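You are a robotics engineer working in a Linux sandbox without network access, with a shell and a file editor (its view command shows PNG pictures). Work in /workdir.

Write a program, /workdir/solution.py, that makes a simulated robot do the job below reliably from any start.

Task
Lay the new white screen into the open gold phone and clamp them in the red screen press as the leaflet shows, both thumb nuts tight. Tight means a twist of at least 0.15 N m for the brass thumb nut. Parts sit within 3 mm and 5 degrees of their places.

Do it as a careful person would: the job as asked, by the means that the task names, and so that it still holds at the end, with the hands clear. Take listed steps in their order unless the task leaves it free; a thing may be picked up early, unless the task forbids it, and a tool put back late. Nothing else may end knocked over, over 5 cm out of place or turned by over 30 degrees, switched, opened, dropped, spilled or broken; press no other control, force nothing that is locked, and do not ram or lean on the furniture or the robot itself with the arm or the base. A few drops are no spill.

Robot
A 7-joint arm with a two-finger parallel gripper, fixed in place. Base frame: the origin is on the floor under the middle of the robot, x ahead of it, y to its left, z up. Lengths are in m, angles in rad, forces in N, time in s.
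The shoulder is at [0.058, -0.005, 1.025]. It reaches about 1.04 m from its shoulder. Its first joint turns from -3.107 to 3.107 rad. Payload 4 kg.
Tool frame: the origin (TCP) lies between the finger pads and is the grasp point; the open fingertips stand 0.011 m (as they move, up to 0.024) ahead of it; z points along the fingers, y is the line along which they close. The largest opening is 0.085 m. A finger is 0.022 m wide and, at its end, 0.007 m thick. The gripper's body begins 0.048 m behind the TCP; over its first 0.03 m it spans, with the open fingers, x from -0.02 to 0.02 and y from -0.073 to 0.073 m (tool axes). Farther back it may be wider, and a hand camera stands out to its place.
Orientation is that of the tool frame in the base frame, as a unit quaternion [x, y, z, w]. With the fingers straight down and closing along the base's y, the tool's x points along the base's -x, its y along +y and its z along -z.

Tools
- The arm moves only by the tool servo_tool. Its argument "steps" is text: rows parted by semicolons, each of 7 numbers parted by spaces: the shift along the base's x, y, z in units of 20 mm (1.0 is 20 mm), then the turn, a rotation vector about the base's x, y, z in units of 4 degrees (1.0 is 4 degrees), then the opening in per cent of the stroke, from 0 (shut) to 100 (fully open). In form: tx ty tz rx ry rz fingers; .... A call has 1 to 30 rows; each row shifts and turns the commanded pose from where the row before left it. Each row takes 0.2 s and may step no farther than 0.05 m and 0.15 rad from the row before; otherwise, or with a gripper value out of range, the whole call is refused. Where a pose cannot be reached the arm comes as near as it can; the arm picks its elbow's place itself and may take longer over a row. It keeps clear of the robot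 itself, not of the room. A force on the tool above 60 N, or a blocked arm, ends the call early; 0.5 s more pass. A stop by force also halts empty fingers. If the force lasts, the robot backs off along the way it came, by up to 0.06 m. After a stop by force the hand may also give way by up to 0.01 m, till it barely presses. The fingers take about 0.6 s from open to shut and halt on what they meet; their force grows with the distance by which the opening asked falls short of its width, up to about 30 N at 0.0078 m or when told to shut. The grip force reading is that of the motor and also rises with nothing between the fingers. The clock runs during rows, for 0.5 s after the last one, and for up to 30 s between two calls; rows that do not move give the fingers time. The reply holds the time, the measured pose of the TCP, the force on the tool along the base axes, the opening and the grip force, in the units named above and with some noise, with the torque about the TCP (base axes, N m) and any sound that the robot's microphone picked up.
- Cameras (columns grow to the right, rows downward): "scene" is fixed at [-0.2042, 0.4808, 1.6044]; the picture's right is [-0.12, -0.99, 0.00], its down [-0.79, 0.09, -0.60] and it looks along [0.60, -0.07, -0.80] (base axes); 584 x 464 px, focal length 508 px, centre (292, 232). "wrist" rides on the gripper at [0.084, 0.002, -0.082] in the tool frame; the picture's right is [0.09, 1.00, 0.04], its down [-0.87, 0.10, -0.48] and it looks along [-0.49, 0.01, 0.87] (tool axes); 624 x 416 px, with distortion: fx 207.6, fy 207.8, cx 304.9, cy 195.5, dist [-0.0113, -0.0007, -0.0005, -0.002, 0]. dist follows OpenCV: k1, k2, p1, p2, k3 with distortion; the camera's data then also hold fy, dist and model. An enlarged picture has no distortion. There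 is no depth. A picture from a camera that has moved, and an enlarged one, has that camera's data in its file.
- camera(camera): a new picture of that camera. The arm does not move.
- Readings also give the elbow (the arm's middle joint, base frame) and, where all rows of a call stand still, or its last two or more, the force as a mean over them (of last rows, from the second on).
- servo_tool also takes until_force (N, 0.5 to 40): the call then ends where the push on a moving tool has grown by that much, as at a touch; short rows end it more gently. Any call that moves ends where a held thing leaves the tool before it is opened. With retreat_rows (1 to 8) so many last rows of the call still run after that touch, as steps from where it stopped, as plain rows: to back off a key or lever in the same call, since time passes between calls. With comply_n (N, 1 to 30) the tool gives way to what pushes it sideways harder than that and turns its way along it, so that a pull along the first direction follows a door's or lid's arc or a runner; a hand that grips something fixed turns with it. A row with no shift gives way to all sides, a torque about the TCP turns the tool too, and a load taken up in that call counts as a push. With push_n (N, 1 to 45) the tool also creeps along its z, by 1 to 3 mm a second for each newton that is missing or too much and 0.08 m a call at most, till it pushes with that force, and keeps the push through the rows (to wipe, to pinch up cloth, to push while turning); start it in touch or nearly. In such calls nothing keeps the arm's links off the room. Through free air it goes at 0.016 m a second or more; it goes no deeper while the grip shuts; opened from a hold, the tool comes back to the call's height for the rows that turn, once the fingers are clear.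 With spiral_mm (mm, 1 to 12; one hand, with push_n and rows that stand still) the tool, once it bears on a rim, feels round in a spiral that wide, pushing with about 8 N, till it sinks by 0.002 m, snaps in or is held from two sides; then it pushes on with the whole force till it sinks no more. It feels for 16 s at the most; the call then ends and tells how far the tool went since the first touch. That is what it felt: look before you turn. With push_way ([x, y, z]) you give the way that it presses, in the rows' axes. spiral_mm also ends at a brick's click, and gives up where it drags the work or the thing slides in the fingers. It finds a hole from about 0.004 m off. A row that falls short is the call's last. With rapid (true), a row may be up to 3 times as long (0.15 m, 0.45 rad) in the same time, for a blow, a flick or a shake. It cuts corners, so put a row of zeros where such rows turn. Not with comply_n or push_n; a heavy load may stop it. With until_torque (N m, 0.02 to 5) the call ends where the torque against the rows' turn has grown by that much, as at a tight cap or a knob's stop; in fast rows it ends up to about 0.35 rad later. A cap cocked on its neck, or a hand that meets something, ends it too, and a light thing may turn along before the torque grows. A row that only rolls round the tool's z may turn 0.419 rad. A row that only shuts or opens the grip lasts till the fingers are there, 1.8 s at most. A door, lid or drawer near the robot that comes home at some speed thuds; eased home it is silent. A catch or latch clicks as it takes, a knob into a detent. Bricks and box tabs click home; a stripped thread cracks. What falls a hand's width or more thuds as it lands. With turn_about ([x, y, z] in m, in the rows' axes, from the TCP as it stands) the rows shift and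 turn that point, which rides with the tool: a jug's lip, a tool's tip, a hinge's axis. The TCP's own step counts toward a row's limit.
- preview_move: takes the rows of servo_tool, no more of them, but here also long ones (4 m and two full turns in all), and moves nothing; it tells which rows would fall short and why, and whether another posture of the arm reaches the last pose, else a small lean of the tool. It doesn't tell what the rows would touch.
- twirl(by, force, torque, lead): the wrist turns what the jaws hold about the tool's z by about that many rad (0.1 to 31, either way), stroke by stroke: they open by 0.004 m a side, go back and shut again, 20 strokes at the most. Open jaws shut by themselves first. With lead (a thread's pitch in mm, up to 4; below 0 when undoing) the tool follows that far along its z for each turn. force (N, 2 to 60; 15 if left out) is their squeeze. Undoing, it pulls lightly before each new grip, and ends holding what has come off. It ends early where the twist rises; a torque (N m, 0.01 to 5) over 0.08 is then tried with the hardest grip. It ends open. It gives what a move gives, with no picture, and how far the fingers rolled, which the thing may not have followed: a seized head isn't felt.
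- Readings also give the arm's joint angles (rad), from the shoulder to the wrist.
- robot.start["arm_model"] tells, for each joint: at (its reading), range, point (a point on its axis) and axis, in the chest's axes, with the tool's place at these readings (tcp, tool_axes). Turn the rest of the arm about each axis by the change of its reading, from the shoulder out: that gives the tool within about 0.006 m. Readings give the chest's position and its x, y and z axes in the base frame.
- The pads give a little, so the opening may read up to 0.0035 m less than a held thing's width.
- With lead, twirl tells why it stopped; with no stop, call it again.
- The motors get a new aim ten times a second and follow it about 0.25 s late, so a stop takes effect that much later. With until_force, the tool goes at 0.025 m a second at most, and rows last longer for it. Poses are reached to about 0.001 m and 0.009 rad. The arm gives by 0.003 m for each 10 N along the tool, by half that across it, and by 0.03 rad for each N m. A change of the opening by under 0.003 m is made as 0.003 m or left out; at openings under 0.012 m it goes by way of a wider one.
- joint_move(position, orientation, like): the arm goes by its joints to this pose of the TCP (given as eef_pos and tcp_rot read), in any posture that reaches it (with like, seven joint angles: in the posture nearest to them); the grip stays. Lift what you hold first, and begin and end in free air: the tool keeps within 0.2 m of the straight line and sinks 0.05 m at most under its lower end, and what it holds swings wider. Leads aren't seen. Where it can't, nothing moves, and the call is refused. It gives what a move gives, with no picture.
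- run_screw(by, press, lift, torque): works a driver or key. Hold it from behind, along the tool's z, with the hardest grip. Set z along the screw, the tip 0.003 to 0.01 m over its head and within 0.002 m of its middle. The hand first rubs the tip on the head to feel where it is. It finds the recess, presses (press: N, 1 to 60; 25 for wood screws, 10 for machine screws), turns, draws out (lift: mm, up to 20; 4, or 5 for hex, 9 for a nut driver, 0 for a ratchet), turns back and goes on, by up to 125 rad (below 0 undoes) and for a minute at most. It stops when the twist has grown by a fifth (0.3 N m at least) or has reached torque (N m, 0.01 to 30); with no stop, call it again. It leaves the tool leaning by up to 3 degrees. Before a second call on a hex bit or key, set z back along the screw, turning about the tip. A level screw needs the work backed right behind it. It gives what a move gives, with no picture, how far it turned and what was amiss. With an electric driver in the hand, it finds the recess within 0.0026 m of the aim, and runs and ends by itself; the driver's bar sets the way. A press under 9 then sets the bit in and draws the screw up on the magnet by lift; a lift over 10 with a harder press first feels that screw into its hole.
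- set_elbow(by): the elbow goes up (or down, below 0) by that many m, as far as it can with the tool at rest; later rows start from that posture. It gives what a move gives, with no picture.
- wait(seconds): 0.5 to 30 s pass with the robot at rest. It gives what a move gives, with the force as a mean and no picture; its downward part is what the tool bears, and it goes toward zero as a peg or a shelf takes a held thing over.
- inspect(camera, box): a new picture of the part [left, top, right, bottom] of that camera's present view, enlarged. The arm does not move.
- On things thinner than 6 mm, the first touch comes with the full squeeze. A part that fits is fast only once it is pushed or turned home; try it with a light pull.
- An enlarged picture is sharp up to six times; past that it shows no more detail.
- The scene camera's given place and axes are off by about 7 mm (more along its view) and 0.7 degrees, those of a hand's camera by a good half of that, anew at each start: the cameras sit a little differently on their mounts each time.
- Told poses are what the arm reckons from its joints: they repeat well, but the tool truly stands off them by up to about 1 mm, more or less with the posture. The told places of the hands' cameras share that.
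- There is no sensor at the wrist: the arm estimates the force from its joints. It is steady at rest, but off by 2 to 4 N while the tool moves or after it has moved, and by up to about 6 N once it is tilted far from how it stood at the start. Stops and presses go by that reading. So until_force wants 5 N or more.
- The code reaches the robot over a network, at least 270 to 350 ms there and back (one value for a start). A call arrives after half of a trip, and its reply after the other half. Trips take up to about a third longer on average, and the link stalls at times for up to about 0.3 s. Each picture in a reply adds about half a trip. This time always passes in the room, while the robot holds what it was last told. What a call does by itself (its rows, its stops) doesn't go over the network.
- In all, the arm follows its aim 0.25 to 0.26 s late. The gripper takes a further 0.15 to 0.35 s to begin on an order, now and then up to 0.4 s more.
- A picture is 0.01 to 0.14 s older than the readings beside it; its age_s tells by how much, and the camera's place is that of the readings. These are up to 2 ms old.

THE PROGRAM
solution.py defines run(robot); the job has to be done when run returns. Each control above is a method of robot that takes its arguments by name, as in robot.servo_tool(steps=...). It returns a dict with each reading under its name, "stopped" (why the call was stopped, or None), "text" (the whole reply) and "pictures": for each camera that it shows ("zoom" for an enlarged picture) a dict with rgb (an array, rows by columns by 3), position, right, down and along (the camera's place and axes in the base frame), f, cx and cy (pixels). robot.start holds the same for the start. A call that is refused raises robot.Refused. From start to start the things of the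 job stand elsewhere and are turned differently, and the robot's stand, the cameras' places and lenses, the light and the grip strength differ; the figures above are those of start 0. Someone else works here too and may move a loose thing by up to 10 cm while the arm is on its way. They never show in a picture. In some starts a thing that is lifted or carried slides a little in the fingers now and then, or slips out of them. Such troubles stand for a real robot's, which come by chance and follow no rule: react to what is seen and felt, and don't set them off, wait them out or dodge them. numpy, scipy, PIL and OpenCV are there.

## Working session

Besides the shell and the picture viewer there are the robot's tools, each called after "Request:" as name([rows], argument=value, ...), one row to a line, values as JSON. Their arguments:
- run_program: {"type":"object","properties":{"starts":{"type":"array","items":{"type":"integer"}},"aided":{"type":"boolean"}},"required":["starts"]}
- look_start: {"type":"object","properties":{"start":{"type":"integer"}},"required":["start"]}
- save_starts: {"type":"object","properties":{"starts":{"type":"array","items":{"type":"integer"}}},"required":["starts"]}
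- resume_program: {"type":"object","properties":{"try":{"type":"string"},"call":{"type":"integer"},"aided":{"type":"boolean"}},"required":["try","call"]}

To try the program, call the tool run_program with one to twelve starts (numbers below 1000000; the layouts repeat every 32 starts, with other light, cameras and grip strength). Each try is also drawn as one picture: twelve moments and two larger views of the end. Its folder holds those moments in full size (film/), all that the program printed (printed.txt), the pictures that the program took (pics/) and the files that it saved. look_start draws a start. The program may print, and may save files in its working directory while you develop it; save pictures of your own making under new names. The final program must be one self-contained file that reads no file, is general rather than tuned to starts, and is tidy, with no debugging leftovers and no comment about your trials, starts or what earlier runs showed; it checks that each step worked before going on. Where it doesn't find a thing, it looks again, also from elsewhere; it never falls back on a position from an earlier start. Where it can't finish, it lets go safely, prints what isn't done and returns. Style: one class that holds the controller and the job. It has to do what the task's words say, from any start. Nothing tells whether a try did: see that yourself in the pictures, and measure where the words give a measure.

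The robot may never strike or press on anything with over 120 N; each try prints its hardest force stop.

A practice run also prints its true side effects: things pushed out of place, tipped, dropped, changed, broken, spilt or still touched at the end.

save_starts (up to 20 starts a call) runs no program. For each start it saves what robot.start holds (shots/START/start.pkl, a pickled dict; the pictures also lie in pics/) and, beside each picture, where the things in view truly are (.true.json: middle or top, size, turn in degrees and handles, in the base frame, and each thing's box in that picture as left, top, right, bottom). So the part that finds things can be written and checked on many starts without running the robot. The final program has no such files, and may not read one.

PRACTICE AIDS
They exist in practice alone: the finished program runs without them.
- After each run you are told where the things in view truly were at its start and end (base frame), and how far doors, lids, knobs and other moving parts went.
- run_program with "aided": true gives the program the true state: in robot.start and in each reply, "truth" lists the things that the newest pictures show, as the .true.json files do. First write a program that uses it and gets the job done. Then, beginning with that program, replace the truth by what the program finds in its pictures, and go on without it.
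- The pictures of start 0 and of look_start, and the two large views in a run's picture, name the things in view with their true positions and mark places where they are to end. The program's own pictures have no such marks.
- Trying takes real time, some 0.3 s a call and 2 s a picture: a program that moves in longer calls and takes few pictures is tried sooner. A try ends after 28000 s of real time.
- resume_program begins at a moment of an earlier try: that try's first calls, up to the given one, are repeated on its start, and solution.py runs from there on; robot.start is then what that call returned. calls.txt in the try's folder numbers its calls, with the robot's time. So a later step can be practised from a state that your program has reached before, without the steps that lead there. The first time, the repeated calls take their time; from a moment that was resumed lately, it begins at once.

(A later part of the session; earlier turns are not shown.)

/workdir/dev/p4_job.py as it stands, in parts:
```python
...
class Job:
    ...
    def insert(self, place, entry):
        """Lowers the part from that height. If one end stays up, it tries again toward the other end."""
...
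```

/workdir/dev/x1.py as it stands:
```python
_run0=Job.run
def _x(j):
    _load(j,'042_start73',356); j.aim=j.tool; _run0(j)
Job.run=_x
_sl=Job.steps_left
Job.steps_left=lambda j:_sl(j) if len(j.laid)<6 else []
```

```bash
cd /workdir; sed -n 270,590p dev/p4_job.py
```

```text
    def over_press(self, x, y, height, turn):
        return self.within_reach(self.press @ pose(x, y, height, turn * DEG) @ FINGERS_DOWN)

    def find_press(self):
        """The rough pose of the press, seen by the scene camera or else from the hand."""
        turns = [pose(yaw=yaw * DEG) for yaw in range(0, 180, 4)]
        for azimuth in (None, 0.0, 0.8, -0.8):
            if azimuth is not None:
                self.move(pose(yaw=azimuth) @ pose(0.42, 0, self.shoulder[2] + 0.1, 2.0) @ FINGERS_DOWN, pace=0.03)
            for camera in ('scene', 'wrist'):
                view = view_of(self.robot.camera(camera=camera)['pictures'][camera], np.eye(4))
                found = [(score, frame) for part in (scaled('press', scale) for scale in (0.88, 0.95, 1.02))
                         for score, frame in search(view, part, pose(0.45, 0, WORKING_HEIGHT), (0.45, 0.75), turns,
                                                    4 * MM, 30) if score > 0.6 and looks_like(view, part, frame)]
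                if found:
                    frame = max(found, key=lambda each: each[0])[1]
                    return frame @ pose(yaw=np.pi * (frame[:2, 1] @ frame[:2, 3] < 0))
        raise RuntimeError('the press is nowhere to be seen')

    def match_press(self, doubt):
        """The press's edges in a new picture, where it may lie that far from its believed place."""
        part = scaled('press', self.scale)
        tips = [carried(stud, bounds(np.full(3, 0.015))) for stud in self.studs()]
        base = carried(self.press, bounds(part.size + (2 * doubt, 2 * doubt, 0)))
        view = self.look(np.vstack([base, *tips]), self.press[2, 3])
        turns = [pose(yaw=yaw) for yaw in np.arange(-4 * doubt, 4 * doubt, 0.02)]
        rough = [frame for z in np.arange(-doubt, doubt, 0.004)
                 for _, frame in search(view, part, self.press @ pose(z=z), (doubt, doubt), turns, 1.3 * MM, 1)]
        near = [fit([view], part.outline, frame, [0.01] * 6)[0] for frame in [self.press, *rough]]
        frame, share = max((fit([view], part.edges, frame, [0.01] * 6, 1.3 * MM) for frame in near),
                           key=lambda result: result[1])
        if share < 0.5:
            raise RuntimeError('it is not where it seemed to be')
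        match = match_edges(view, part.edges, frame, 0.8 * MM)
        match.points, match.told = match.points / self.scale, view.pose @ inverse(self.correction)
        return match

    def adjust(self, matches):
        """Finds the hand camera's true place, the press's pose and the kit's scale from the matched edges."""
        guess = np.r_[as_step(self.correction), self.scale, self.press[:3, 3], yaw_of(self.press)]
        usual, give = (guess[:7], 1e-6) if self.calibrated else (np.r_[[0] * 6, 0.95], np.r_[[0.005] * 6, 0.05])

        def errors(numbers):
            correction, press = from_step(numbers[:6]), pose(*numbers[7:])
            press[:3, :3] *= numbers[6]
            for match in matches:
                match.view.pose = match.told @ correction
                match.error = misfit(match, press) * match.weight
            edges = np.concatenate([match.error for match in matches])
            felt = 0 if self.level is None else (numbers[9] - self.level) / 1e-5
            return np.r_[edges / (1 + (edges / 0.5) ** 2) ** 0.25, (numbers[:7] - usual) / give, felt]

        numbers = least_squares(errors, guess, x_scale=0.01, max_nfev=60).x
        self.correction, self.scale = from_step(numbers[:6]), numbers[6]
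        self.set_press(pose(*numbers[7:]))

    def set_press(self, frame):
        """Notes where the press stands, with all that lies on it. Its first place also marks out the bench."""
        for item in self.laid:
            item.pose = frame @ inverse(self.press) @ item.pose
        self.press = frame
        if not self.calibrated:
            self.bench = frame @ pose(z=-0.014 * self.scale - 0.005)

    def touch_press(self):
        """The height of the press's base, felt with the fingertips."""
        self.opening = 0.05
        self.move(self.over_press(0, 0, fingertip(self.opening) + 0.025, 0))
        for depth in (0.05, 0.01):
            if not self.feel(pose(z=-depth) @ self.aim):
                raise RuntimeError('the press could not be felt')
            level = self.tool[2, 3] - fingertip(self.reading['width'])
            self.rise(0.004)
        self.opening = WIDEST
        return level

    def measure_press(self):
        """Looks at the press from all sides. The first time it is also touched, and calibrates the camera."""
        self.set_press(self.find_press())
        stations = [(0, -0.04, 0.2, 90), (0.03, -0.03, 0.11, 180), (0, -0.04, 0.11, 90), (-0.03, -0.03, 0.11, 0)]
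        matches = []
        for x, y, height, turn in stations + [(0, 0, 0.05, 0), (0, 0, 0.05, 180)] * (not self.calibrated):
            if height < 0.1 and self.level is None:
                self.level = self.touch_press()
                self.adjust(matches)
            self.opening = WIDEST
            self.travel(self.over_press(x, y, height, turn))
            matches.append(self.match_press((0.05, 0.025, 0.012)[min(len(matches), 2)]))
            self.adjust(matches)
        if min(np.mean(abs(match.error) < 3 * match.slack) for match in matches) < 0.75:
            raise RuntimeError('the pictures of it do not agree')
        if not self.calibrated:
            self.find_bottle()
        self.calibrated = self.press_known = True

    def check_press(self, place):
        """Makes sure that the press still stands under the place, and follows it if it has crept."""
        part = scaled('press', self.scale)
        view = self.look_at(part, self.press, 0.008)
        for reach in (1 * MM, 5 * MM):
            frame, _ = fit([view], part.outline, self.press, (0.01, 0.01, 1e-6, 1e-6, 1e-6, 0.05), reach)
            share = min(fit([view], part.outline[part.outline[:, axis] != 0], frame, [MM] * 6, MM)[1] for axis in (3, 4))
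            if share > 0.25:
                if apart(frame @ inverse(self.press) @ place, place) > 1.5 * MM:
                    self.set_press(frame)
                return
        if share < 0.1:
            self.press_known = False
            raise RuntimeError('the press has been moved')

    def camera_over(self, x, y, height, lean=0.0):
        """The tool pose that holds the hand camera over this point of the bench, looking down."""
        camera = self.bench @ pose(x, y, height, lean=(lean, 0, 0)) @ FINGERS_DOWN
        return self.within_reach(camera @ inverse(self.mount))

    def find_bottle(self):
        """Looks for a bottle beside the leaflet, where it may stand in the hand's way."""
        self.travel(self.camera_over(0.33, 0, 0.42, 20 * DEG))
        part, middle = scaled('cap', 1.0), self.bench @ pose(0.35, 0.16, BOTTLE_HEIGHT)
        found = spot(self.look_at(part, middle, 0.15), part, middle, (0.15, 0.15), attitudes(part), 6)
        self.bottles = [pose(*each.pose[:2, 3], middle[2, 3]) for each in found[:1]]

    def lookouts(self, effort):
        """Tool poses, each with the middle and the reach of a patch of the bench. The last effort looks aslant."""
        side = np.copysign(1, (inverse(self.bench) @ self.tool)[0, 3])
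        if effort == 0:
            places = side * np.linspace(0.28, -0.28, 3)
            return [(self.camera_over(x, -0.06, 0.32), (x, -0.015), (0.2, 0.15)) for x in places]
        if effort == 1:
            places = side * np.linspace(0.36, -0.36, 4)
            return [(self.camera_over(x, -0.06, 0.32), (x, 0.02), (0.17, 0.2)) for x in places]
        return [(self.over_press(x, -0.17, 0.09, turn), (x, -0.04), (0.13, 0.13))
                for turn, way in ((0, side), (180, -side)) for x in way * np.linspace(0.32, -0.32, 5)]

    def credit(self, item):
        """How far a sighting is to be trusted, given the places where such a part was sought in vain."""
        return item.share - 0.15 * sum(apart(item.pose, place) < 0.02 for place in self.not_there[item.part.kind])

    def survey(self, lost, effort):
        """Looks along the bench and notes where the wanted parts lie. With effort the lost kind is sought askew."""
        wanted = [kind for kind, *_ in PLAN[len(self.laid):]]
        found, blocks, self.opening = list(self.loose) if effort else [], [], WIDEST
        for tool, place, reach in self.lookouts(effort):
            with suppress(RuntimeError):
                self.travel(tool)
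            middle = self.bench @ pose(*place)
            view = self.look(carried(middle, bounds(2 * np.r_[reach, 0], 0.04 if effort else 0.02)), np.inf)
            hide(view, carried(self.bench @ LEAFLET[0], bounds(np.array(LEAFLET[1]))))
            blocks += blocks_in(view, self.bench @ pose(z=0.012))
            for kind, foot in product([lost], (0.008, 0.03, 0.05, 0.07)) if effort else product(set(wanted), [0.008]):
                for part in guises(kind, self.scale):
                    plane = middle @ pose(z=foot + part.size[2])
                    found += spot(view, part, plane, reach, attitudes(part, effort > 0), 6 if effort else 20)
        self.loose, self.blocks = [], self.blocks if effort else blocks
        for item in sorted(found, key=self.credit, reverse=True):
            missing = wanted.count(item.part.kind) - sum(other.part.kind == item.part.kind for other in self.loose)
            if missing and self.plausible(item):
                self.loose.append(item)
                self.homes.setdefault(len(self.laid) + wanted.index(item.part.kind), item.pose)

    def plausible(self, item):
        """Whether a sighting is clear, lies on the bench and is not a part that is known already."""
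        known = any(other.part.kind == item.part.kind and apart(other.pose, item.pose) < 0.7 * item.part.size[1]
                    for other in self.loose + self.laid)
        return item.share > 0.7 and not known and -0.003 < (item.pose - self.bench)[2, 3] < 0.11

    def forget(self, kind):
        self.expected.pop(kind, None)
        self.loose = [item for item in self.loose if item.part.kind != kind]

    def last_known(self, kind):
        """Where a part of this kind should be or was seen last. If that is not clear, the bench is searched."""
        if kind in self.expected:
            return SimpleNamespace(part=scaled(kind, self.scale), pose=self.expected[kind])
        for effort, least in enumerate((0, 0.85, 0.8)):
            if not any(item.part.kind == kind and self.credit(item) > least for item in self.loose):
                self.survey(kind, effort)
        for index, item in enumerate(self.loose):
            if item.part.kind == kind:
                return self.loose.pop(index)
        raise RuntimeError('it is nowhere to be seen')

    def measure(self, item, earlier=()):
        """Looks for a part near its last place. Earlier views help to tell which way it leans."""
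        parts, middle, reach = guises(item.part.kind, self.scale), pose(*item.pose[:3, 3]), (0.025, 0.025)
        view, found = self.look_at(item.part, item.pose, 0.022), []
        for part in parts:
            found += [sighting([view], part, item.pose), *spot(view, part, middle, reach, attitudes(part), 2)]
        if max(each.share for each in found) < 0.88:
            for part, height in product(parts, (-0.016, -0.008, 0, 0.008, 0.016)):
                found += spot(view, part, middle @ pose(z=height), reach, attitudes(part, True), 1)
        found = [each for each in found if self.plausible(each)]
        return max(found, default=None, key=lambda each: each.share - 0.05 * tilt_of(each.pose) + sum(
            fit([old], each.part.edges, each.pose, [0.002] * 6, 1.2 * MM)[1] for old in earlier)), view

    def measure_held(self):
        """Finds how the part lies in the fingers now. Tells whether it could be made out."""
        part, guess = self.held.part, self.tool @ self.held.pose
        view = self.look_at(part, guess, 0.012)
        best = sighting([view], part, guess, 2 * MM)
        if best.share < 0.85:
            closing = guess[:3, :3].T @ self.tool[:3, 1]
            swings = [[pose(lean=closing * swing * DEG)] for swing in range(-32, 33, 8)]
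            best = max([best, *spot(view, part, guess, (0.025, 0.025), swings, 1)],
                       key=lambda each: each.share - np.dot((4, 0.3), deviation(part, each.pose, guess)))
        if best.share > 0.6:
            self.held.pose = inverse(self.tool) @ best.pose
        return best.share > 0.6

    # ------------------------------------------------------------------------------------ handling

    def set_fingers(self, opening):
        self.opening = opening
        self.follow([self.aim] * 2)

    def close_on(self, part):
        """Shuts the fingers on a part: gently on a hard one, and in one firm go on the foam."""
        if part.kind != 'pad':
            self.set_fingers(part.size[1] + 1 * MM)
        self.set_fingers(part.size[1] - SQUEEZE.get(part.kind, 0.009))
        if self.reading['grip_force'] < 2 or self.reading['width'] > part.size[1] + 3 * MM:
            raise RuntimeError('the fingers missed it')

    def plan_grasp(self, item):
        """The tool pose that takes the part by its sides, above its underside and with its top in view."""
        part, costs, tools = item.part, [], []
        for yaw in np.arange(0, 360, 15 if part.kind == 'washer' else 30 if part.round else 180) * DEG:
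            for swing in np.arange(-44, 45, 4) * DEG:
                aside = np.clip(swing / (10 * DEG), -1, 1) * 0.006
                depth = part.depth - (0.011 - abs(aside)) * abs(np.sin(swing))
                for shift in (0,) if part.round else (0, -0.009, 0.009):
                    costs.append(3 * abs(swing) + 0.5 * bool(swing) + 50 * abs(shift) + 30 * max(0, swing - 24 * DEG))
                    tools.append(item.pose @ pose(shift, 0, -depth, yaw) @ pose(lean=(0, swing, 0))
                                 @ pose(-aside, 0, fingertip(part.size[1])) @ FINGERS_DOWN)
        return tools[np.argmin(costs + self.hindrance(tools, part.size[1] + PLAY))]

    def approach(self, kind, searches=2):
        """Finds a part of this kind and measures it from close above. If it is not there, it is sought anew."""
        item, views, misses = self.last_known(kind), [], len(self.not_there[kind])
        for _ in range(5):
            self.opening = item.part.size[1] + 0.024
            aside = circle(0.03)[3 * misses % 10] if misses and not views else pose()
            self.travel(self.stand_off(aside @ self.plan_grasp(item), 0.022 if views else 0.06))
            seen, view = self.measure(item, views[-1:])
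            if not seen:
                break
            distance, angle = deviation(item.part, seen.pose, item.pose)
            item, self.expected[kind] = seen, seen.pose
            if views and distance < 4 * MM and angle < 8 * DEG:
                return item
            views.append(view)
        self.not_there[kind].append(item.pose)
        self.forget(kind)
        if not searches:
            raise RuntimeError('it could not be measured')
        return self.approach(kind, searches - 1)

    def can_take(self, item):
        """Whether the part lies so that the fingers may get round its middle."""
        part, grasp = item.part, self.plan_grasp(item)
        leaning = part.kind != 'nut' and abs(grasp[2, 1]) > np.sin(22 * DEG)
        cramped = self.gaps([grasp], part.size[1] + PLAY).min() < (-3.5 if self.tried else -6) * MM
        return self.on_stud(item) or not (leaning or cramped or self.times_tried(grasp if part.round else item.pose))

    def easiest_grasp(self, part, frame):
        """The rough grasp with the most room for a part in this pose, after its cost."""
        tools = rough_grasps(part, frame)
        costs = np.mean([self.hindrance(tools, part.size[1] + play) for play in (PLAY, 2 * PLAY)], axis=0)
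        costs += [60 * apart(tool, frame) for tool in tools]
        return costs.min(), tools[costs.argmin()]

    def work_free(self, item):
        """Puts a part that is hard to take back where it was found, if any grip will do for that, or shoves it."""
        _, grasp = self.easiest_grasp(item.part, item.pose)
        if item.part.round or self.times_tried(grasp) or self.gaps([grasp], item.part.size[1] + PLAY).min() < -2 * MM:
            self.shove(item)
        else:
            self.pick(item, grasp)
            self.let_go()

    def prospect(self, item, shift):
        """A cost for where a part would lie flat after this shift: hard to take, blocked, or off the mat."""
        part = item.part
        foot = carried(item.pose, bounds(part.size))[:, 2].min()
        frame = pose(*item.pose[:2, 3] + shift[:2], foot + part.size[2], yaw_of(item.pose))
        cramped, _ = self.easiest_grasp(part, frame)
        body = carried(frame, filled(bounds(part.size), 6))
        blocked = np.any([gap_to(box, size, body) < margin for box, size, margin in self.obstacles()], axis=0).mean()
        beyond = abs(carried(inverse(self.bench @ MAT[0]), frame[:3, 3])) - np.array(MAT[1]) / 2 + 0.02
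        return cramped + 40 * blocked + 300 * max(0, *beyond[:2])

    def shove(self, item):
        """Pushes a part by its side, or else drags it by its top, to where it is easier to take."""
        part, options, self.opening = item.part, [], 0.0

        def best_tool(at):
            tools = [at @ pose(z=fingertip(0), yaw=yaw * DEG) @ FINGERS_DOWN for yaw in range(0, 360, 90)]
            return min(zip(self.hindrance(tools, 0), tools), key=lambda option: option[0])

        top_cost, top = best_tool(pose(*item.pose[:3, 3], yaw_of(item.pose)))
        for side in range(0, 360, 45 if part.round else 90):
            rim = item.pose @ pose(yaw=side * DEG) @ pose(part.size[int(side % 180 > 0)] / 2)
            beside = pose(*rim[:3, 3], yaw_of(rim)) @ pose(0.016, 0, -3 * MM)
            cost, tool = best_tool(beside)
            to_rim = -0.007 * beside[:3, 0]
            for distance in (0.025,) if part.round else (0.015, 0.03):
                shift = -distance * beside[:3, 0]
                prospect = self.prospect(item, shift) + 50 * distance
                options.append((prospect + 2 * cost, self.push, tool, [to_rim, to_rim + shift]))
                options.append((prospect + 2 * top_cost + 4 + 20 * tilt_of(item.pose), self.stroke, top, [shift]))
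        _, action, tool, shifts = min(options, key=lambda option: option[0])
        self.tried.append(tool)
        self.loose.append(item)
        try:
            self.travel(self.stand_off(tool, 0.02))
        finally:
            self.loose.pop()
        action(tool, [pose(*shift) for shift in shifts])
        self.expected[part.kind] = pose(*0.6 * shifts[-1]) @ item.pose
```

```bash
cd /workdir; cat dev/p1_geo.py dev/p2_parts.py
```

```text
"""Lays the new screen into the open phone and clamps both in the screen press.

The hand camera is calibrated on the press. Every part is then found by its outline, measured again in
the fingers, laid in its place by touch and looked at once more before the next one is fetched.

Poses are 4 x 4 matrices. A part's frame has its origin in the middle of its top face, x along its
length and z up. The press's frame lies on its base, x to the right and y toward the leaflet.
"""
import re
from contextlib import suppress
from itertools import product
from types import SimpleNamespace

import cv2
import numpy as np
from scipy import fft, ndimage
from scipy.optimize import least_squares
from scipy.spatial.transform import Rotation

MM = 0.001
DEG = np.pi / 180
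UP = np.array([0.0, 0.0, 1.0])
FINGERS_DOWN = np.diag([1.0, -1.0, -1.0, 1.0])


# ---------------------------------------------------------------------------------------- geometry

def pose(x=0.0, y=0.0, z=0.0, yaw=0.0, lean=(0.0, 0.0, 0.0)):
    """The pose at a place, turned about z by yaw and then by the rotation vector lean."""
    out = np.eye(4)
    out[:3, :3] = cv2.Rodrigues(np.array(lean, float))[0] @ cv2.Rodrigues(UP * yaw)[0]
    out[:3, 3] = x, y, z
    return out


def inverse(frame):
    return np.linalg.inv(frame)


def carried(frame, points):
    """Points given in a frame, in the axes in which that frame is given."""
    return np.asarray(points, float) @ frame[:3, :3].T + frame[:3, 3]


def as_step(frame):
    """A pose as six numbers: its shift and its rotation vector."""
    return np.r_[frame[:3, 3], Rotation.from_matrix(frame[:3, :3]).as_rotvec()]


def from_step(step):
    return pose(*step[:3], lean=step[3:6])


def yaw_of(frame):
    return np.arctan2(frame[1, 0], frame[0, 0])


def tilt_of(frame):
    return np.arccos(np.clip(frame[2, 2], -1, 1))


def lean_of(axis):
    """The rotation vector that takes the vertical to this axis by the shortest way."""
    about = np.cross(UP, axis)
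    return about / max(np.linalg.norm(about), 1e-9) * np.arccos(np.clip(axis[2], -1, 1))


def wrapped(angle, period=2 * np.pi):
    return (angle + period / 2) % period - period / 2


def apart(a, b):
    """The level distance between two poses."""
    return np.linalg.norm(a[:2, 3] - b[:2, 3])


def close_to(a, b, distance, angle=np.pi):
    step = as_step(inverse(a) @ b)
    return np.linalg.norm(step[:3]) <= distance and np.linalg.norm(step[3:]) <= angle


def circle(radius):
    """Shifts that lead round a level circle and back to its middle."""
    return [pose(radius * np.cos(turn), radius * np.sin(turn)) for turn in np.arange(14) * 36 * DEG] + [pose()]


def corners(low, high):
    return np.array([[x, y, z] for x in (low[0], high[0]) for y in (low[1], high[1]) for z in (low[2], high[2])])


# ------------------------------------------------------------------------------- shapes of the parts

# How the colour inside an edge differs from that outside it; ANY takes every change of colour.
ANY, LIGHT, DARK = (0, 0, 0), (0.58, 0.58, 0.58), (-0.58, -0.58, -0.58)
RED, GREEN, BLUE, YELLOW = (0.8, -0.6, 0), (-0.6, 0.8, 0), (-0.6, 0, 0.8), (0.3, 0.6, -0.7)
STEEL, SHADED_BLUE = (-0.2, 0.7, 0.7), (-0.6, -0.55, 0.55)
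# The angles from which an edge shows, from straight above it toward the side that its wall faces.
ALWAYS, FACING, AVERTED = (-90, 90), (0, 90), (-90, 0)


def edge(start, end, z, colour, shows=ALWAYS, spacing=2.0):
    """Points along a level edge that has the inside on its left: place, outward normal, colour, shows."""
    start, end = np.array(start, float), np.array(end, float)
    length = np.linalg.norm(end - start)
    count = max(1, round(length / spacing))
    along = (end - start) / length
    return np.array([[*(start + (end - start) * (i + 0.5) / count), z, along[1], -along[0], 0, *colour, *shows]
                     for i in range(count)])


def rails(length, width, z, colour, shows=ALWAYS, x=0.0):
    """The long sides of a rectangle."""
    a, b = length / 2, width / 2
    return np.vstack([edge((x - a, -b), (x + a, -b), z, colour, shows, 3.0),
                      edge((x + a, b), (x - a, b), z, colour, shows, 3.0)])


def ends(length, width, z, colour, shows=ALWAYS, x=0.0):
    """The short sides of a rectangle."""
    a, b = length / 2, width / 2
    return np.vstack([edge((x + a, -b), (x + a, b), z, colour, shows, 1.5),
                      edge((x - a, b), (x - a, -b), z, colour, shows, 1.5)])


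def oblong(length, width, corner, z, colour, shows=ALWAYS, x=0.0, gap=0.0):
    """The straight stretches of a rectangle with rounded corners, and with a gap in its long sides."""
    points = np.vstack([rails(length - 2 * corner, width, z, colour, shows, x),
                        ends(length, width - 2 * corner, z, colour, shows, x)])
    return points[abs(points[:, 0]) >= gap / 2]


def ring(across, z, colour, shows=ALWAYS, x=0.0, sides=24):
    """A regular polygon, given its width across the flats."""
    turns = (np.arange(sides + 1) + 0.5) * 2 * np.pi / sides
    points = np.c_[np.cos(turns), np.sin(turns)] * across / 2 / np.cos(np.pi / sides) + (x, 0)
    return np.vstack([edge(a, b, z, colour, shows, 3.0) for a, b in zip(points, points[1:])])


def hollow(points):
    """The same edge as the rim of a hole or a pocket."""
    return points * (1, 1, 1, -1, -1, -1, 1, 1, 1, 1, 1)


def shape(name, size, depth, symmetry, colour, outline, detail=()):
    """A part in mm. The outline finds it, the detail helps to place it, and it is gripped down to depth."""
    return dict(name=name, size=size, depth=depth, symmetry=symmetry * DEG, colour=colour,
                outline=np.vstack(outline), edges=np.vstack([*outline, *detail]))


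STUD_X, STUD_TOP = 86.3, 64.0
SHAPES = dict(
    press=shape('screen press', (200, 94.6, 14), 0, 180, 'red',
                [oblong(200, 94.6, 3, -0.3, RED, AVERTED), oblong(200, 94.6, 3, -9.5, RED, FACING)],
                [oblong(144.55, 69.8, 4, 3.8, STEEL, gap=100),
                 hollow(oblong(138, 63.5, 4, 2.3, STEEL, FACING, gap=100)),
                 hollow(oblong(140.3, 65.4, 4, 3.7, STEEL, AVERTED, gap=100)),
                 ring(6.3, STUD_TOP, LIGHT, x=-STUD_X), ring(6.3, STUD_TOP, LIGHT, x=STUD_X)]),
    mould=shape('silicone mould', (136.8, 62.2, 10.2), 10.3, 180, 'green',
                [rails(38, 62.2, 0, GREEN, x=-44), rails(38, 62.2, 0, GREEN, x=44), rails(40, 62.2, -4, GREEN),
                 ends(129, 54, 0, GREEN, (-90, -43)), ends(136.7, 54, -4, GREEN, (-43, 0)),
                 ends(136.7, 54, -6, GREEN, FACING)]),
    phone=shape('gold phone', (124.4, 57.2, 7.4), 6.0, 360, 'framed',
                [rails(108, 57.2, -0.3, ANY), oblong(64.7, 41.7, 2, -0.8, DARK, x=-10.4),
                 oblong(29.2, 45.9, 4, -0.8, DARK, x=40.85), oblong(10.3, 42, 3, -0.8, DARK, x=-51.25)]),
    screen=shape('new screen', (120.8, 53.6, 2.7), 5.0, 180, 'framed',
                 [oblong(120.8, 53.6, 7, 0, LIGHT), oblong(100.6, 49.2, 1, 0, DARK)]),
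    pad=shape('foam pad', (124.5, 57.1, 8.3), 7.4, 180, 'blue',
              [oblong(124.5, 57.1, 7, -0.4, BLUE, AVERTED), oblong(124.5, 57.1, 7, -8.3, SHADED_BLUE, FACING)],
              [oblong(124.5, 57.1, 7, 0, BLUE, (7, 90))]),
    plate=shape('pressure plate', (128.7, 59, 6.3), 6.5, 180, 'silver', [oblong(128.7, 59, 6, -0.6, ANY)]),
    bar=shape('cross bar', (199.6, 25.2, 8.4), 6.9, 180, 'yellow',
              [oblong(199.6, 25.2, 2, 0, YELLOW), ring(9.7, 0, DARK, x=-STUD_X), ring(9.7, 0, DARK, x=STUD_X)]),
    washer=shape('washer', (23.1, 23.1, 5.2), 5.2, 15, 'white',
                 [ring(23.1, 0, ANY, (-90, 12), sides=36), ring(23.1, -5.2, ANY, (12, 90), sides=36),
                  ring(9.5, 0, ANY)], [ring(23.1, 0, ANY, (12, 90))]),
    nut=shape('thumb nut', (28.4, 28.4, 14.7), 7.5, 30, 'brass',
              [ring(28.4, 0, ANY, sides=12), ring(28.4, -9.8, ANY, (12, 90), sides=12), ring(9, 0, ANY)]),
    upturned_nut=shape('thumb nut', (28.4, 28.4, 9.8), 7.5, 30, 'brass',
                       [ring(28.4, 0, ANY, (-55, 90), sides=12), ring(28.4, -9.8, ANY, (12, 90), sides=12),
                        ring(9, 4.9, ANY)], [ring(16.6, 4.9, ANY, (8, 90))]),
    cap=shape('bottle cap', (37.3, 37.3, 16), 0, 15, 'blue',
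              [ring(37.3, 0, BLUE, AVERTED), ring(37.3, -16, BLUE, FACING)]),
)


def scaled(key, scale, squashed=1.0):
    """The part of this shape in metres, for a kit of the given scale and squashed to this share of its width."""
    kind = key.split('_')[-1]
    part = SimpleNamespace(kind=kind, upturned=key != kind, round=kind in ('washer', 'nut', 'cap'), **SHAPES[key])
    unit = np.r_[np.array([1, squashed, 1]) * scale * MM, np.ones(8)]
    part.size, part.depth = part.size * unit[:3], part.depth * scale * MM
    part.outline, part.edges = part.outline * unit, part.edges * unit
    return part


def guises(kind, scale):
    """The shapes in which a part of this kind may be found."""
    return [scaled(key, scale) for key in SHAPES if key.endswith(kind)]


def bounds(size, margin=0.0):
    """The corners of a part of this size."""
    return corners(-size * (0.5, 0.5, 1) - margin, size * (0.5, 0.5, 0) + margin)


def gap_to(frame, size, points):
    """How far the points lie outside a box, which is given like a part. Below zero they lie inside."""
    beyond = abs(carried(inverse(frame), points) + UP * size[2] / 2) - np.asarray(size) / 2
    return np.linalg.norm(np.maximum(beyond, 0), axis=-1) + np.minimum(beyond.max(axis=-1), 0)


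def alike(part, frame):
    """The poses in which the part lies just as it does in this one."""
    return [frame @ pose(yaw=turn) for turn in np.arange(0, 2 * np.pi - 1e-6, part.symmetry)]


def deviation(part, frame, wanted):
    """How far and by what angle a part is from a wanted pose."""
    angle = min(np.linalg.norm(as_step(inverse(wanted) @ twin)[3:]) for twin in alike(part, frame))
    return np.linalg.norm((frame - wanted)[:3, 3]), tilt_of(inverse(wanted) @ frame) if part.round else angle


# ------------------------------------------------------------------------------- shape of the gripper

WIDEST = 0.0858


def fingertip(opening):
    """How far the fingertips stand ahead of the TCP at this opening."""
    return np.sqrt(0.0565 ** 2 - (opening / 2 - 0.006) ** 2) - 0.0321


def fingers(opening, margin=0.0):
    """The fingers and their linkage as convex bodies in the tool's frame."""
    tip, inner = fingertip(opening) + margin, opening / 2 - margin
    outer, side = opening / 2 + 0.007 + margin, 0.011 + margin
    pad = corners((-side, inner, tip - 0.007), (side, outer, tip))
    finger = corners((-side, inner, tip - 0.036), (side, outer + 0.006, tip - 0.006))
    knuckle = corners((-side - 0.003, inner, tip - 0.05), (side + 0.003, outer + 0.008, tip - 0.034))
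    knuckle[[2, 6], 1] += 0.018
    linkage = corners((-side - 0.009, 0, -0.085), (side + 0.009, outer + 0.026, tip - 0.05))
    linkage[[2, 6], 1], linkage[[1, 5], 1] = 0.073, inner
    return [piece * (1, way, 1) for piece in (pad, finger, knuckle, linkage) for way in (-1, 1)]


def wrist(lens):
    """The gripper's body, the camera with its bracket and the wrist's lug as bodies in the tool's frame."""
    return [corners((-0.042, -0.04, -0.2), (0.037, 0.04, -0.085)),
            corners((-0.045, -0.02, -0.04), (0.01, 0.02, 0.002)) + lens,
            corners((0.03, -0.046, -0.172), (0.067, 0.046, -0.147))]


def rough_grasps(part, frame):
    """Tool poses that take a part from straight above and anywhere along its length."""
    tools, width, depth = [], part.size[1], min(part.size[2] - 0.5 * MM, 5 * MM)
    for share in (0,) if part.round else np.linspace(-0.45, 0.45, 9):
        for yaw in range(0, 360, 45 if part.round else 180):
            at = frame @ pose(share * part.size[0], 0, -depth, yaw * DEG)
            lower_side = at[2, 3] - abs(at[2, 1]) * width / 2
            tools.append(pose(*at[:2, 3], lower_side + fingertip(width), yaw_of(at)) @ FINGERS_DOWN)
    return tools


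def filled(body, count=5):
    """A grid of points through a body that is given by its eight corners."""
    blend = np.linspace((1, 0), (0, 1), count)
    return np.einsum('ai,bj,ck,ijkn->abcn', blend, blend, blend, body.reshape(2, 2, 2, 3)).reshape(-1, 3)
```

```bash
cd /workdir; cat dev/p3_vision.py
```

```text
# ------------------------------------------------------------------------------------------ vision

def camera_pose(picture):
    axes = np.stack([picture['right'], picture['down'], picture['along']], axis=1)
    return pose(*picture['position'], lean=Rotation.from_matrix(axes).as_rotvec())


def view_of(picture, correction):
    """A picture with its camera. The mask 'free' is cleared where something is known to be in the way."""
    rgb = np.asarray(picture['rgb'], np.float32)
    return SimpleNamespace(rgb=rgb, pose=camera_pose(picture) @ correction, f=picture['f'],
                           centre=np.array([picture['cx'] - 0.5, picture['cy']]),
                           free=np.ones(rgb.shape[:2], np.uint8))


def project(view, points):
    local = (points - view.pose[:3, 3]) @ view.pose[:3, :3]
    return local[..., :2] / np.maximum(local[..., 2:], 5 * MM) * view.f + view.centre


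def sample(image, pixels):
    pixels = np.clip(pixels, -9, 9999).astype(np.float32)
    rows = pixels.reshape(len(pixels), -1, 2)
    return cv2.remap(image, rows, None, cv2.INTER_LINEAR).reshape(pixels.shape[:-1] + image.shape[2:])


def in_sight(view, pixels):
    inside = ((pixels > 2) & (pixels < np.array(view.free.shape[::-1]) - 3)).all(axis=-1)
    return inside & (sample(view.free, pixels) > 0)


def hide(view, points):
    """Marks what lies behind the convex body with these corners as not seen."""
    points = filled(points, 9)
    ahead = points[carried(inverse(view.pose), points)[:, 2] > 5 * MM]
    if len(ahead):
        cv2.fillConvexPoly(view.free, cv2.convexHull(np.clip(project(view, ahead), -30000, 30000).astype(np.int32)), 0)


def showing(view, edges, frame):
    """Those of a part's edge points that the part itself does not hide."""
    to_eye = carried(inverse(frame), view.pose[:3, 3]) - edges[:, :3]
    angle = np.arctan2((to_eye * edges[:, 3:6]).sum(axis=1), abs(to_eye[:, 2])) / DEG
    return edges[(angle >= edges[:, 9]) & (angle <= edges[:, 10])]


def search(view, part, middle, reach, turns, cell, count=8):
    """The best places for the part's outline in the level plane through middle, as (score, pose).

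    The picture is redrawn on that plane, and the directions of its edges are matched with the outline
    in each of the given turns. reach is how far from middle the part may lie, along middle's x and y.
    """
    half = np.ceil((np.array(reach) + 0.6 * np.hypot(*part.size[:2]) + 8 * MM) / cell).astype(int)
    xs, ys = np.meshgrid(np.arange(-half[0], half[0] + 1) * cell, np.arange(-half[1], half[1] + 1) * cell)
    pixels = project(view, carried(middle, np.dstack([xs, ys, 0 * xs])))
    eye = carried(inverse(middle), view.pose[:3, 3])
    smooth = cv2.GaussianBlur(view.rgb, (0, 0), max(0.4, 0.5 * cell * view.f / np.linalg.norm(eye)))
    plane = cv2.GaussianBlur(np.log(sample(smooth, pixels) + 15), (0, 0), 0.8)
    slope = (cv2.Sobel(plane, cv2.CV_32F, 1, 0) + 1j * cv2.Sobel(plane, cv2.CV_32F, 0, 1)) / 8
    field = (slope ** 2).sum(axis=2) / ((abs(slope) ** 2).sum(axis=2) + 0.03 ** 2)
    field *= ndimage.binary_erosion(in_sight(view, pixels), iterations=2)
    padded = [fft.next_fast_len(n) for n in field.shape]
    spectrum = fft.fft2(field, padded)
    best, which = np.full(field.shape, -1.0), np.zeros(field.shape, int)
    for index, turn in enumerate(turns):
        points = showing(view, part.outline, middle @ turn)
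        pair = [carried(turn, points[:, :3] + shift * np.cross(UP, points[:, 3:6])) for shift in (0, 0.1 * MM)]
        at, beside = [eye + (end - eye) * eye[2] / (eye[2] - end[:, 2:]) for end in pair]
        normal = (beside - at)[:, 1] - 1j * (beside - at)[:, 0]
        stencil = np.zeros(padded, np.complex64)
        cells = np.round(at[:, 1::-1] / cell).astype(int) % padded
        np.add.at(stencil, tuple(cells.T), (normal / abs(normal)) ** 2 / len(points))
        score = fft.ifft2(spectrum * fft.fft2(stencil).conj()).real[:field.shape[0], :field.shape[1]]
        which[score > best] = index
        best = np.maximum(best, score)
    best[(abs(xs) > reach[0]) | (abs(ys) > reach[1])] = -1
    found = []
    for _ in range(count):
        peak = np.unravel_index(best.argmax(), best.shape)
        if best[peak] < 0.3:
            break
        found.append((best[peak], middle @ pose(xs[peak], ys[peak]) @ turns[which[peak]]))
        best[np.hypot(xs - xs[peak], ys - ys[peak]) < 4 * cell] = -1
    return found


def match_edges(view, edges, frame, reach):
    """Looks across each edge point of a part, as far as reach, for the edge in the picture."""
    edges = showing(view, edges, frame)
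    at = project(view, carried(frame, edges[:, :3]))
    seen = in_sight(view, at)
    if seen.sum() < 6:
        return None
    edges, at = edges[seen], at[seen]
    points = carried(frame, edges[:, :3])
    along = project(view, points + 0.1 * MM * np.cross(UP, edges[:, 3:6]) @ frame[:3, :3].T) - at
    along /= np.linalg.norm(along, axis=1, keepdims=True)
    normal = along[:, ::-1] * (-1, 1)
    per_metre = view.f / carried(inverse(view.pose), points)[:, 2]
    span = np.clip(reach * per_metre, 2.0, 60.0)
    steps = np.arange(-np.ceil(span.max()) - 3, np.ceil(span.max()) + 3.1, 0.5)
    line = at[:, None] + steps[:, None] * normal[:, None]
    profile = sum(sample(view.rgb, line + side * along[:, None]) for side in (-2, -1, 0, 1, 2)) / 5
    fall = -2 * ndimage.gaussian_filter1d(profile, 1.6, axis=1, order=1, mode='nearest')
    colour = edges[:, None, 6:9]
    strength = np.where(colour.any(axis=2), (fall * colour).sum(axis=2), np.linalg.norm(fall, axis=2))
    inside = np.roll(profile, 5, axis=1)
    own = (inside * colour).sum(axis=2) >= np.minimum(colour.sum(axis=2), 0.2) * np.linalg.norm(inside, axis=2)
    peaks = (strength == ndimage.maximum_filter1d(strength, 5, axis=1)) & own & in_sight(view, line)
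    merit = np.sqrt(np.maximum(strength, 0)) * peaks * np.maximum(1 - (steps / span[:, None] / 1.3) ** 2, 0)
    rows, pick = np.arange(len(at)), np.clip(merit.argmax(axis=1), 1, len(steps) - 2)
    before, peak, after = (strength[rows, pick + i] for i in (-1, 0, 1))
    offset = steps[pick] + np.clip(0.25 * (after - before) / np.maximum(2 * peak - before - after, 1e-6), -0.5, 0.5)
    weight = np.clip((peak - 1.0) / 3.0, 0, 1) * (merit[rows, pick] > 0)
    return SimpleNamespace(view=view, points=edges[:, :3], pixels=at + offset[:, None] * normal, normal=normal,
                           weight=weight, span=span, slack=np.maximum(0.8, 0.25 * MM * per_metre),
                           share=seen.mean())


def misfit(match, frame):
    """How many pixels each matched edge lies from where the pose puts it."""
    return ((project(match.view, carried(frame, match.points)) - match.pixels) * match.normal).sum(axis=1)


def fit(views, edges, guess, freedom, reach=2.5 * MM):
    """The pose near the guess at which the edges lie on those in the views, and the share that does.

    freedom tells how far each of the pose's six numbers may be from the guess.
    """
    step = np.zeros(6)
    for shrink in (1.0, 0.7, 0.45, 0.3, 0.2):
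        matches = [match_edges(view, edges, guess @ from_step(step), reach * shrink) for view in views]
        matches = [match for match in matches if match]
        if not matches:
            return guess, 0.0

        def errors(at, matches=matches):
            frame = guess @ from_step(at)
            return np.concatenate([misfit(match, frame) for match in matches])

        weight = np.concatenate([match.weight for match in matches])
        span = np.concatenate([match.span for match in matches])
        error = errors(step)
        slopes = np.stack([(errors(step + nudge) - error) / 1e-5 for nudge in np.eye(6) * 1e-5], axis=1)
        for _ in range(4):
            weighted = slopes.T * weight / (1 + (error / (0.3 * span)) ** 2) / span ** 2
            stiffness = 1 / np.square(freedom)
            step = step - np.linalg.solve(weighted @ slopes + np.diag(stiffness), weighted @ error + stiffness * step)
            error = errors(step)
    good = (abs(error) < np.concatenate([match.slack for match in matches])) & (weight > 0.2)
    return guess @ from_step(step), good.mean() * min(1.0, 2 * max(match.share for match in matches))


def looks_like(view, part, frame):
    """Whether the face in this pose has the part's colours."""
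    length, width = part.size[:2] / MM
    if part.round:
        rim = inner = ring(0.7 * width, 0, ANY)
    elif part.kind == 'screen':
        rim = ends(0.89 * length, 0.7 * width, 0, ANY)
        inner = rim * np.where(np.arange(11) == 0, np.resize((0.1, 0.45, 0.8), (len(rim), 1)), 1)
    else:
        shares = 0.85 if part.kind == 'phone' else 0.96, 0.8 if part.kind == 'press' else 0.5
        rim, inner = (rails(0.7 * length, share * width, 0, ANY) for share in shares)
    pixels = project(view, carried(frame, np.stack([rim, inner])[..., :3] * MM))
    seen = in_sight(view, pixels).all(axis=0)
    if seen.mean() < 0.3:
        return False
    rim, inner = sample(view.rgb, pixels)[:, seen] + 1
    red, green, blue = inner.T
    even = inner.sum(axis=1) > 0.7 * rim.sum(axis=1)
    pale = (inner.min(axis=1) > 0.6 * inner.max(axis=1)) & (green > 1.4 * np.percentile(view.rgb[::6, ::6, 1], 5))
    tests = dict(red=red > 1.6 * np.maximum(green, blue), green=(green > 1.25 * red) & (green > 1.05 * blue),
                 blue=(blue > 1.35 * red) & (blue > 1.05 * green), yellow=(red > 1.5 * blue) & (green > 1.3 * blue),
                 brass=(np.minimum(red, green) > 1.2 * blue) | (green > 0.85 * view.rgb[..., 1].max()),
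                 framed=~even, silver=even & pale, white=pale)
    return tests[part.colour].mean() > (0.4 if part.kind == 'screen' else 0.6)


def attitudes(part, askew=False):
    """Sets of ways in which a part may lie: as it was laid out, or askew as after a fall."""
    step = 15 * DEG if part.round else (0.008 if askew else 0.004) / part.size[0]
    level = [pose(yaw=yaw) for yaw in np.arange(0, part.symmetry, step)]
    if part.round:
        tilts = (25, 42, 60, 75, 90) if askew else (25, 42) if part.kind == 'nut' else ()
        return [level] + [[pose(yaw=yaw * DEG) @ pose(lean=(tilt * DEG, 0, 0)) for yaw in range(0, 360, 15)]
                          for tilt in tilts]
    leans = [(roll * DEG, pitch * DEG, 0) for roll in range(-48, 49, 16) for pitch in range(-42, 43, 14)]
    return [[turn @ pose(lean=lean) for turn in level] for lean in leans] if askew else [level]


def sighting(views, part, guess, reach=2.5 * MM):
    """The part fitted to the views: its pose, and the share of its edges that bear the pose out."""
    give = 0.012 / part.size[0]
    starts = [guess @ pose(yaw=yaw * DEG) for yaw in ((0, 10, 20) if part.kind == 'nut' else (0,))]
    fits = [fit(views, part.edges, start, (0.03, 0.03, 0.03, give, give, 2 * give), reach) for start in starts]
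    frame, share = max(fits, key=lambda result: result[1])
    return SimpleNamespace(part=part, pose=frame, share=share * looks_like(views[-1], part, frame))


def slant(view, frame):
    """The angle between the normal of a part's top and its line of sight."""
    eye = carried(inverse(frame), view.pose[:3, 3])
    return np.arccos(eye[2] / np.linalg.norm(eye))


def spot(view, part, middle, reach, turn_sets, count):
    """Sightings of the part near middle, best first."""
    cell = (0.9 if part.round else 1.6 if len(turn_sets) < 10 else 2.5) * MM
    rough = [frame for turns in turn_sets for _, frame in search(view, part, middle, reach, turns, cell, count)]
    found = [sighting([view], part, frame, 2 * cell) for frame in rough if looks_like(view, part, frame)]
    clear = [each for each in found if each.share > 0.6 and slant(view, each.pose) < 72 * DEG]
    return sorted(clear, key=lambda each: -each.share)


def blocks_in(view, plane):
    """The pink blocks on which the parts are laid out, as boxes with their tops in the level plane."""
    red, green, blue = cv2.split(cv2.GaussianBlur(view.rgb, (0, 0), 1))
    pink = (red > 1.25 * green) & (red < 2 * green) & (blue > 0.87 * green) & (green > np.percentile(green, 15))
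    mask = cv2.morphologyEx(pink * view.free, cv2.MORPH_OPEN, np.ones((7, 7)))
    eye, blocks = inverse(plane) @ view.pose, []
    for contour in cv2.findContours(mask, cv2.RETR_LIST, cv2.CHAIN_APPROX_SIMPLE)[0]:
        rays = np.c_[(contour[:, 0] - view.centre) / view.f, np.ones(len(contour))] @ eye[:3, :3].T
        middle, size, turn = cv2.minAreaRect((eye[:2, 3] - rays[:, :2] * eye[2, 3] / rays[:, 2:]).astype(np.float32))
        if 0.008 < min(size) < 0.045:
            blocks.append((plane @ pose(*middle, yaw=turn * DEG), (*size, 0.02)))
    return blocks
```

```bash
cd /workdir; python3 - <<'E'
import sys; sys.path.insert(0,'dev')
print(open('dev/ed.py').read())
E
sed -i 's/^                self.shove(item)$/                self.work_free(item)/' dev/p4_job.py; grep -n "shove(item)\|work_free(item)" dev/p4_job.py; dev/build.sh dev/x0.py dev/x1.py; cat dev/lg.sh dev/brief.sh dev/off.py dev/show.py dev/fin.py; ls runs | tail -20
```

```text
class Ed:
    def __init__(s,f): s.f=f'/workdir/dev/{f}.py'; s.s=open(s.f).read()
    def rep(s,a,b):
        assert s.s.count(a)==1,(s.s.count(a),a); s.s=s.s.replace(a,b); s.save()
    def cut(s,a,b,new=''):
        i=s.s.index(a); j=s.s.index(b,i+1) if b else len(s.s); s.s=s.s[:i]+new+s.s[j:]; s.save()
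    def save(s): open(s.f,'w').write(s.s)

546:            self.shove(item)
783:                self.work_free(item)
#!/bin/bash
# lg.sh RUN FROM TO [raw]
awk -v a=$2 -v b=$3 -v raw=$4 '{ if (match($0,/^\[[0-9]+\]/)) n=substr($0,2,RLENGTH-2)+0; else if (match($0,/^      \.[0-9]+/)) {n=substr($0,8,RLENGTH-7)+0; if(!raw) next}; if(n>=a&&n<=b) print }' /workdir/runs/$1/dbg.txt | sed -e 's/; the commanded pose.*//; s/servo_tool//; s/ M\[[^]]*\]//; s/ j7.*//; s/  */ /g' | grep -v 'check_press\|-- let_go' | cut -c1-170
#!/bin/bash
# brief.sh RUN : last measure before each action, failures, shoves
awk '/^\[[0-9]+\] measure /{m=$0; c++; next} /DROP|FAIL|] push|stroke|turn_over|survey|END|Trace|Error|MOVED|heard|sound/{if(m)print m" x"c; m="";c=0; if($0!~/slipped/||!d)print; d=($0~/DROP/)||(d&&$0!~/slipped/); next} /measure_held|-- /{if(m)print m" x"c; m="";c=0}' /workdir/runs/$1/dbg.txt | sed -e 's/; the commanded pose.*//; s/  */ /g; s/\[ /[/g; s/\([0-9]\)\.[0-9]\? *\([] ]\)/\1\2/g; s/measure //; s/survey (None,)/S/' | grep -v "> " | cut -c1-110 | paste -sd' ' | sed 's/ \(\[[0-9]*\] DROP\)/\n\1/g'
import sys; sys.path.insert(0,'/workdir/dev')
from util import *
exec(compile(open('/workdir/dev/p4_job.py').read(),'p4','exec'))
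import time
def job(run,n):
    j=Job.__new__(Job); vars(j).update(dict(blocks=[],expected={},tried=[],unreached=[],upper_arm=.4208,forearm=.3144)); vars(j).update(pickle.loads(pickle.load(open(f'runs/{run}/states.pkl','rb'))[n]))
    b=j.bearing(j.aim); j.reading={'eef_pos':j.aim[:3,3],'tcp_rot':Rotation.from_matrix(j.aim[:3,:3]).as_quat(),'joint angles':[0]*6+[b[3]-j.azimuth(j.aim)],'width':j.opening}
    return j
def rel(j,F):
    L=inverse(j.press)@F; l=lean_of(L[:3,2]); return np.r_[L[:3,3]*1e3,l[:2]/DEG,yaw_of(pose(lean=-l)@L)/DEG].round().astype(int)
def views(run):
    out={}
    for d in pickle.load(open(f'runs/{run}/views.pkl','rb')): out[d['n']]=SimpleNamespace(**d)
    return out
def fl(v): v.rgb=v.rgb.astype(np.float32); return v
import sys; sys.path.insert(0,'/workdir/dev')
from util import *
ims=[]
for a in sys.argv[1:]:
    if 'start' in a: V=pickle.load(open(glob.glob(f'runs/{a}/views.pkl')[-1],'rb')); continue
    for d in V:
        if str(d['n'])!=a: continue
        v=SimpleNamespace(**d); v.rgb=v.rgb.astype(np.float32); im=overlay(v,None,None)
        for kind,F in d['fits'] if 'raw' not in sys.argv else []:
            uv=(project(v,carried(F,showing(v,scaled(kind,v.scale).edges,F)[:,:3]))+.5)*2-.5
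            for p in uv: cv2.circle(im,tuple(int(x) for x in np.clip(p*16,-1e6,1e6)),28,(255,0,255),-1,cv2.LINE_AA,4)
        cv2.putText(im,str(d['n']),(10,40),0,1.3,(255,255,0),3); ims.append(im)
mont(ims,n=min(len(ims),2 if len(ims) in(2,4) else 3),size=(936,621) if len(ims)==1 else (624,414) if len(ims) in(2,4) else (500,332))
from tt import *
for run in sorted(glob.glob(f'runs/{sys.argv[1]}')):
    try: T,F,s,off=load(run)
    except Exception as e: print(run,'-'); continue
    F=s['press']; out=[]
    for kind in list(NAMES)[:6]:
        ps=[carried(inverse(F),t['centre'])[:2]*1e3 for n,_,ts in T for t in ts if NAMES[kind] in t['name']][-4:]
        ps=[p for p in ps if np.hypot(*(p-ps[-1]))<1.6]
        out.append(f'{kind} {np.mean(ps,0)}')
    print(run[5:],off,round(s['scale'],2),*out)
035_start15
036_start18
036_start19
037_start19
038_start19
039_start19
040_start21
040_start31
040_start36
041_start20
041_start23
041_start25
041_start26
041_start27
041_start29
041_start30
041_start35
042_start30
042_start73
043_start73
```

View /workdir/start0/pics/000_scene.png

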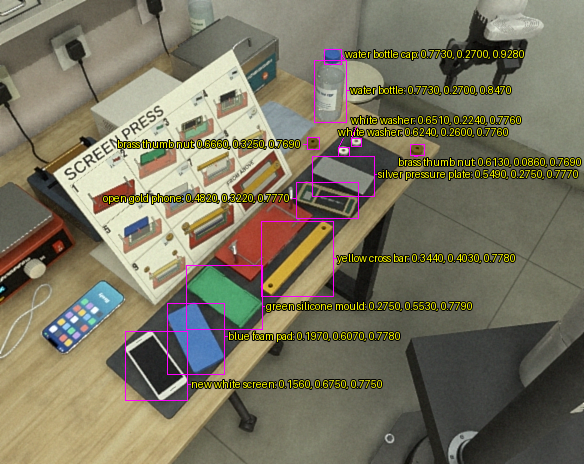

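Request:
resume_program(try="042_start73", call=356, aided=true)

```text
start 73: the program ran to its end; ended at 5856 s after 525 calls; force stops 0; side effects: none; picture: runs/044_start73/film.png
truly, at the start (base frame, m): green silicone mould middle [0.233, 0.488, 0.783], turned 51.0 degrees; open gold phone middle [0.564, 0.219, 0.782], turned 78.0 degrees; new white screen middle [0.094, 0.6, 0.78], turned 38.0 degrees; blue foam pad middle [0.176, 0.555, 0.783], turned -124.0 degrees; silver pressure plate middle [0.481, 0.286, 0.781], turned 66.0 degrees; yellow cross bar middle [0.319, 0.342, 0.783], turned -39.0 degrees; white washer middle [0.623, 0.218, 0.781], turned 135.0 degrees; white washer middle [0.655, 0.192, 0.781], turned -29.0 degrees; brass thumb nut middle [0.707, 0.212, 0.777], turned -157.0 degrees; brass thumb nut middle [0.262, 0.322, 0.774], turned -99.0 degrees
truly, at the end (base frame, m): green silicone mould middle [0.375, 0.411, 0.792], turned 141.0 degrees; open gold phone middle [0.375, 0.411, 0.797], turned -39.0 degrees; new white screen middle [0.375, 0.411, 0.8], turned -39.0 degrees; blue foam pad middle [0.338, 0.382, 0.796], turned -39.0 degrees; silver pressure plate middle [0.329, 0.355, 0.802], turned 141.0 degrees; yellow cross bar middle [0.318, 0.343, 0.783], turned -39.0 degrees; white washer middle [0.623, 0.218, 0.781], turned 135.0 degrees; white washer middle [0.655, 0.192, 0.781], turned -29.0 degrees; brass thumb nut middle [0.706, 0.213, 0.777], turned -164.0 degrees; brass thumb nut middle [0.262, 0.322, 0.774], turned -99.0 degrees; long black board middle [0.356, 0.388, 0.772], turned -39.0 degrees; red screen press middle [0.375, 0.41, 0.811], turned -39.0 degrees; leaflet middle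 [0.449, 0.556, 0.899], turned -39.0 degrees
truly, parts that move: warming plate switch turns from -14 (shut) to 14 (open) degrees: -14 at the start, -14 to -14 on the way, -14 at the end; warming plate dial turns from 0 (shut) to 180 (open) degrees: 142.3 at the start, 142.3 to 142.3 on the way, 142.3 at the end
Trouble in laying the cross bar: the fingers do not get round it.
Trouble in laying the cross bar: the fingers do not get round it.
Trouble in laying the cross bar: it could not be measured.
Trouble in laying the cross bar: it could not be measured.
Trouble in laying the cross bar: it could not be measured.
Trouble in laying the cross bar: the arm does not reach there.
Trouble in laying the cross bar: the arm does not reach there.
Trouble in laying the cross bar: the arm does not reach there.
Trouble in laying the cross bar: the arm does not reach there.
Trouble in laying the cross bar: the arm does not reach there.
Trouble in laying the cross bar: the arm does not reach there.
Trouble in laying the cross bar: the arm does not reach there.
Not done: laying the cross bar, laying the left washer, laying the right washer, laying the left thumb nut, laying the right thumb nut, tightening the thumb nuts.
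```

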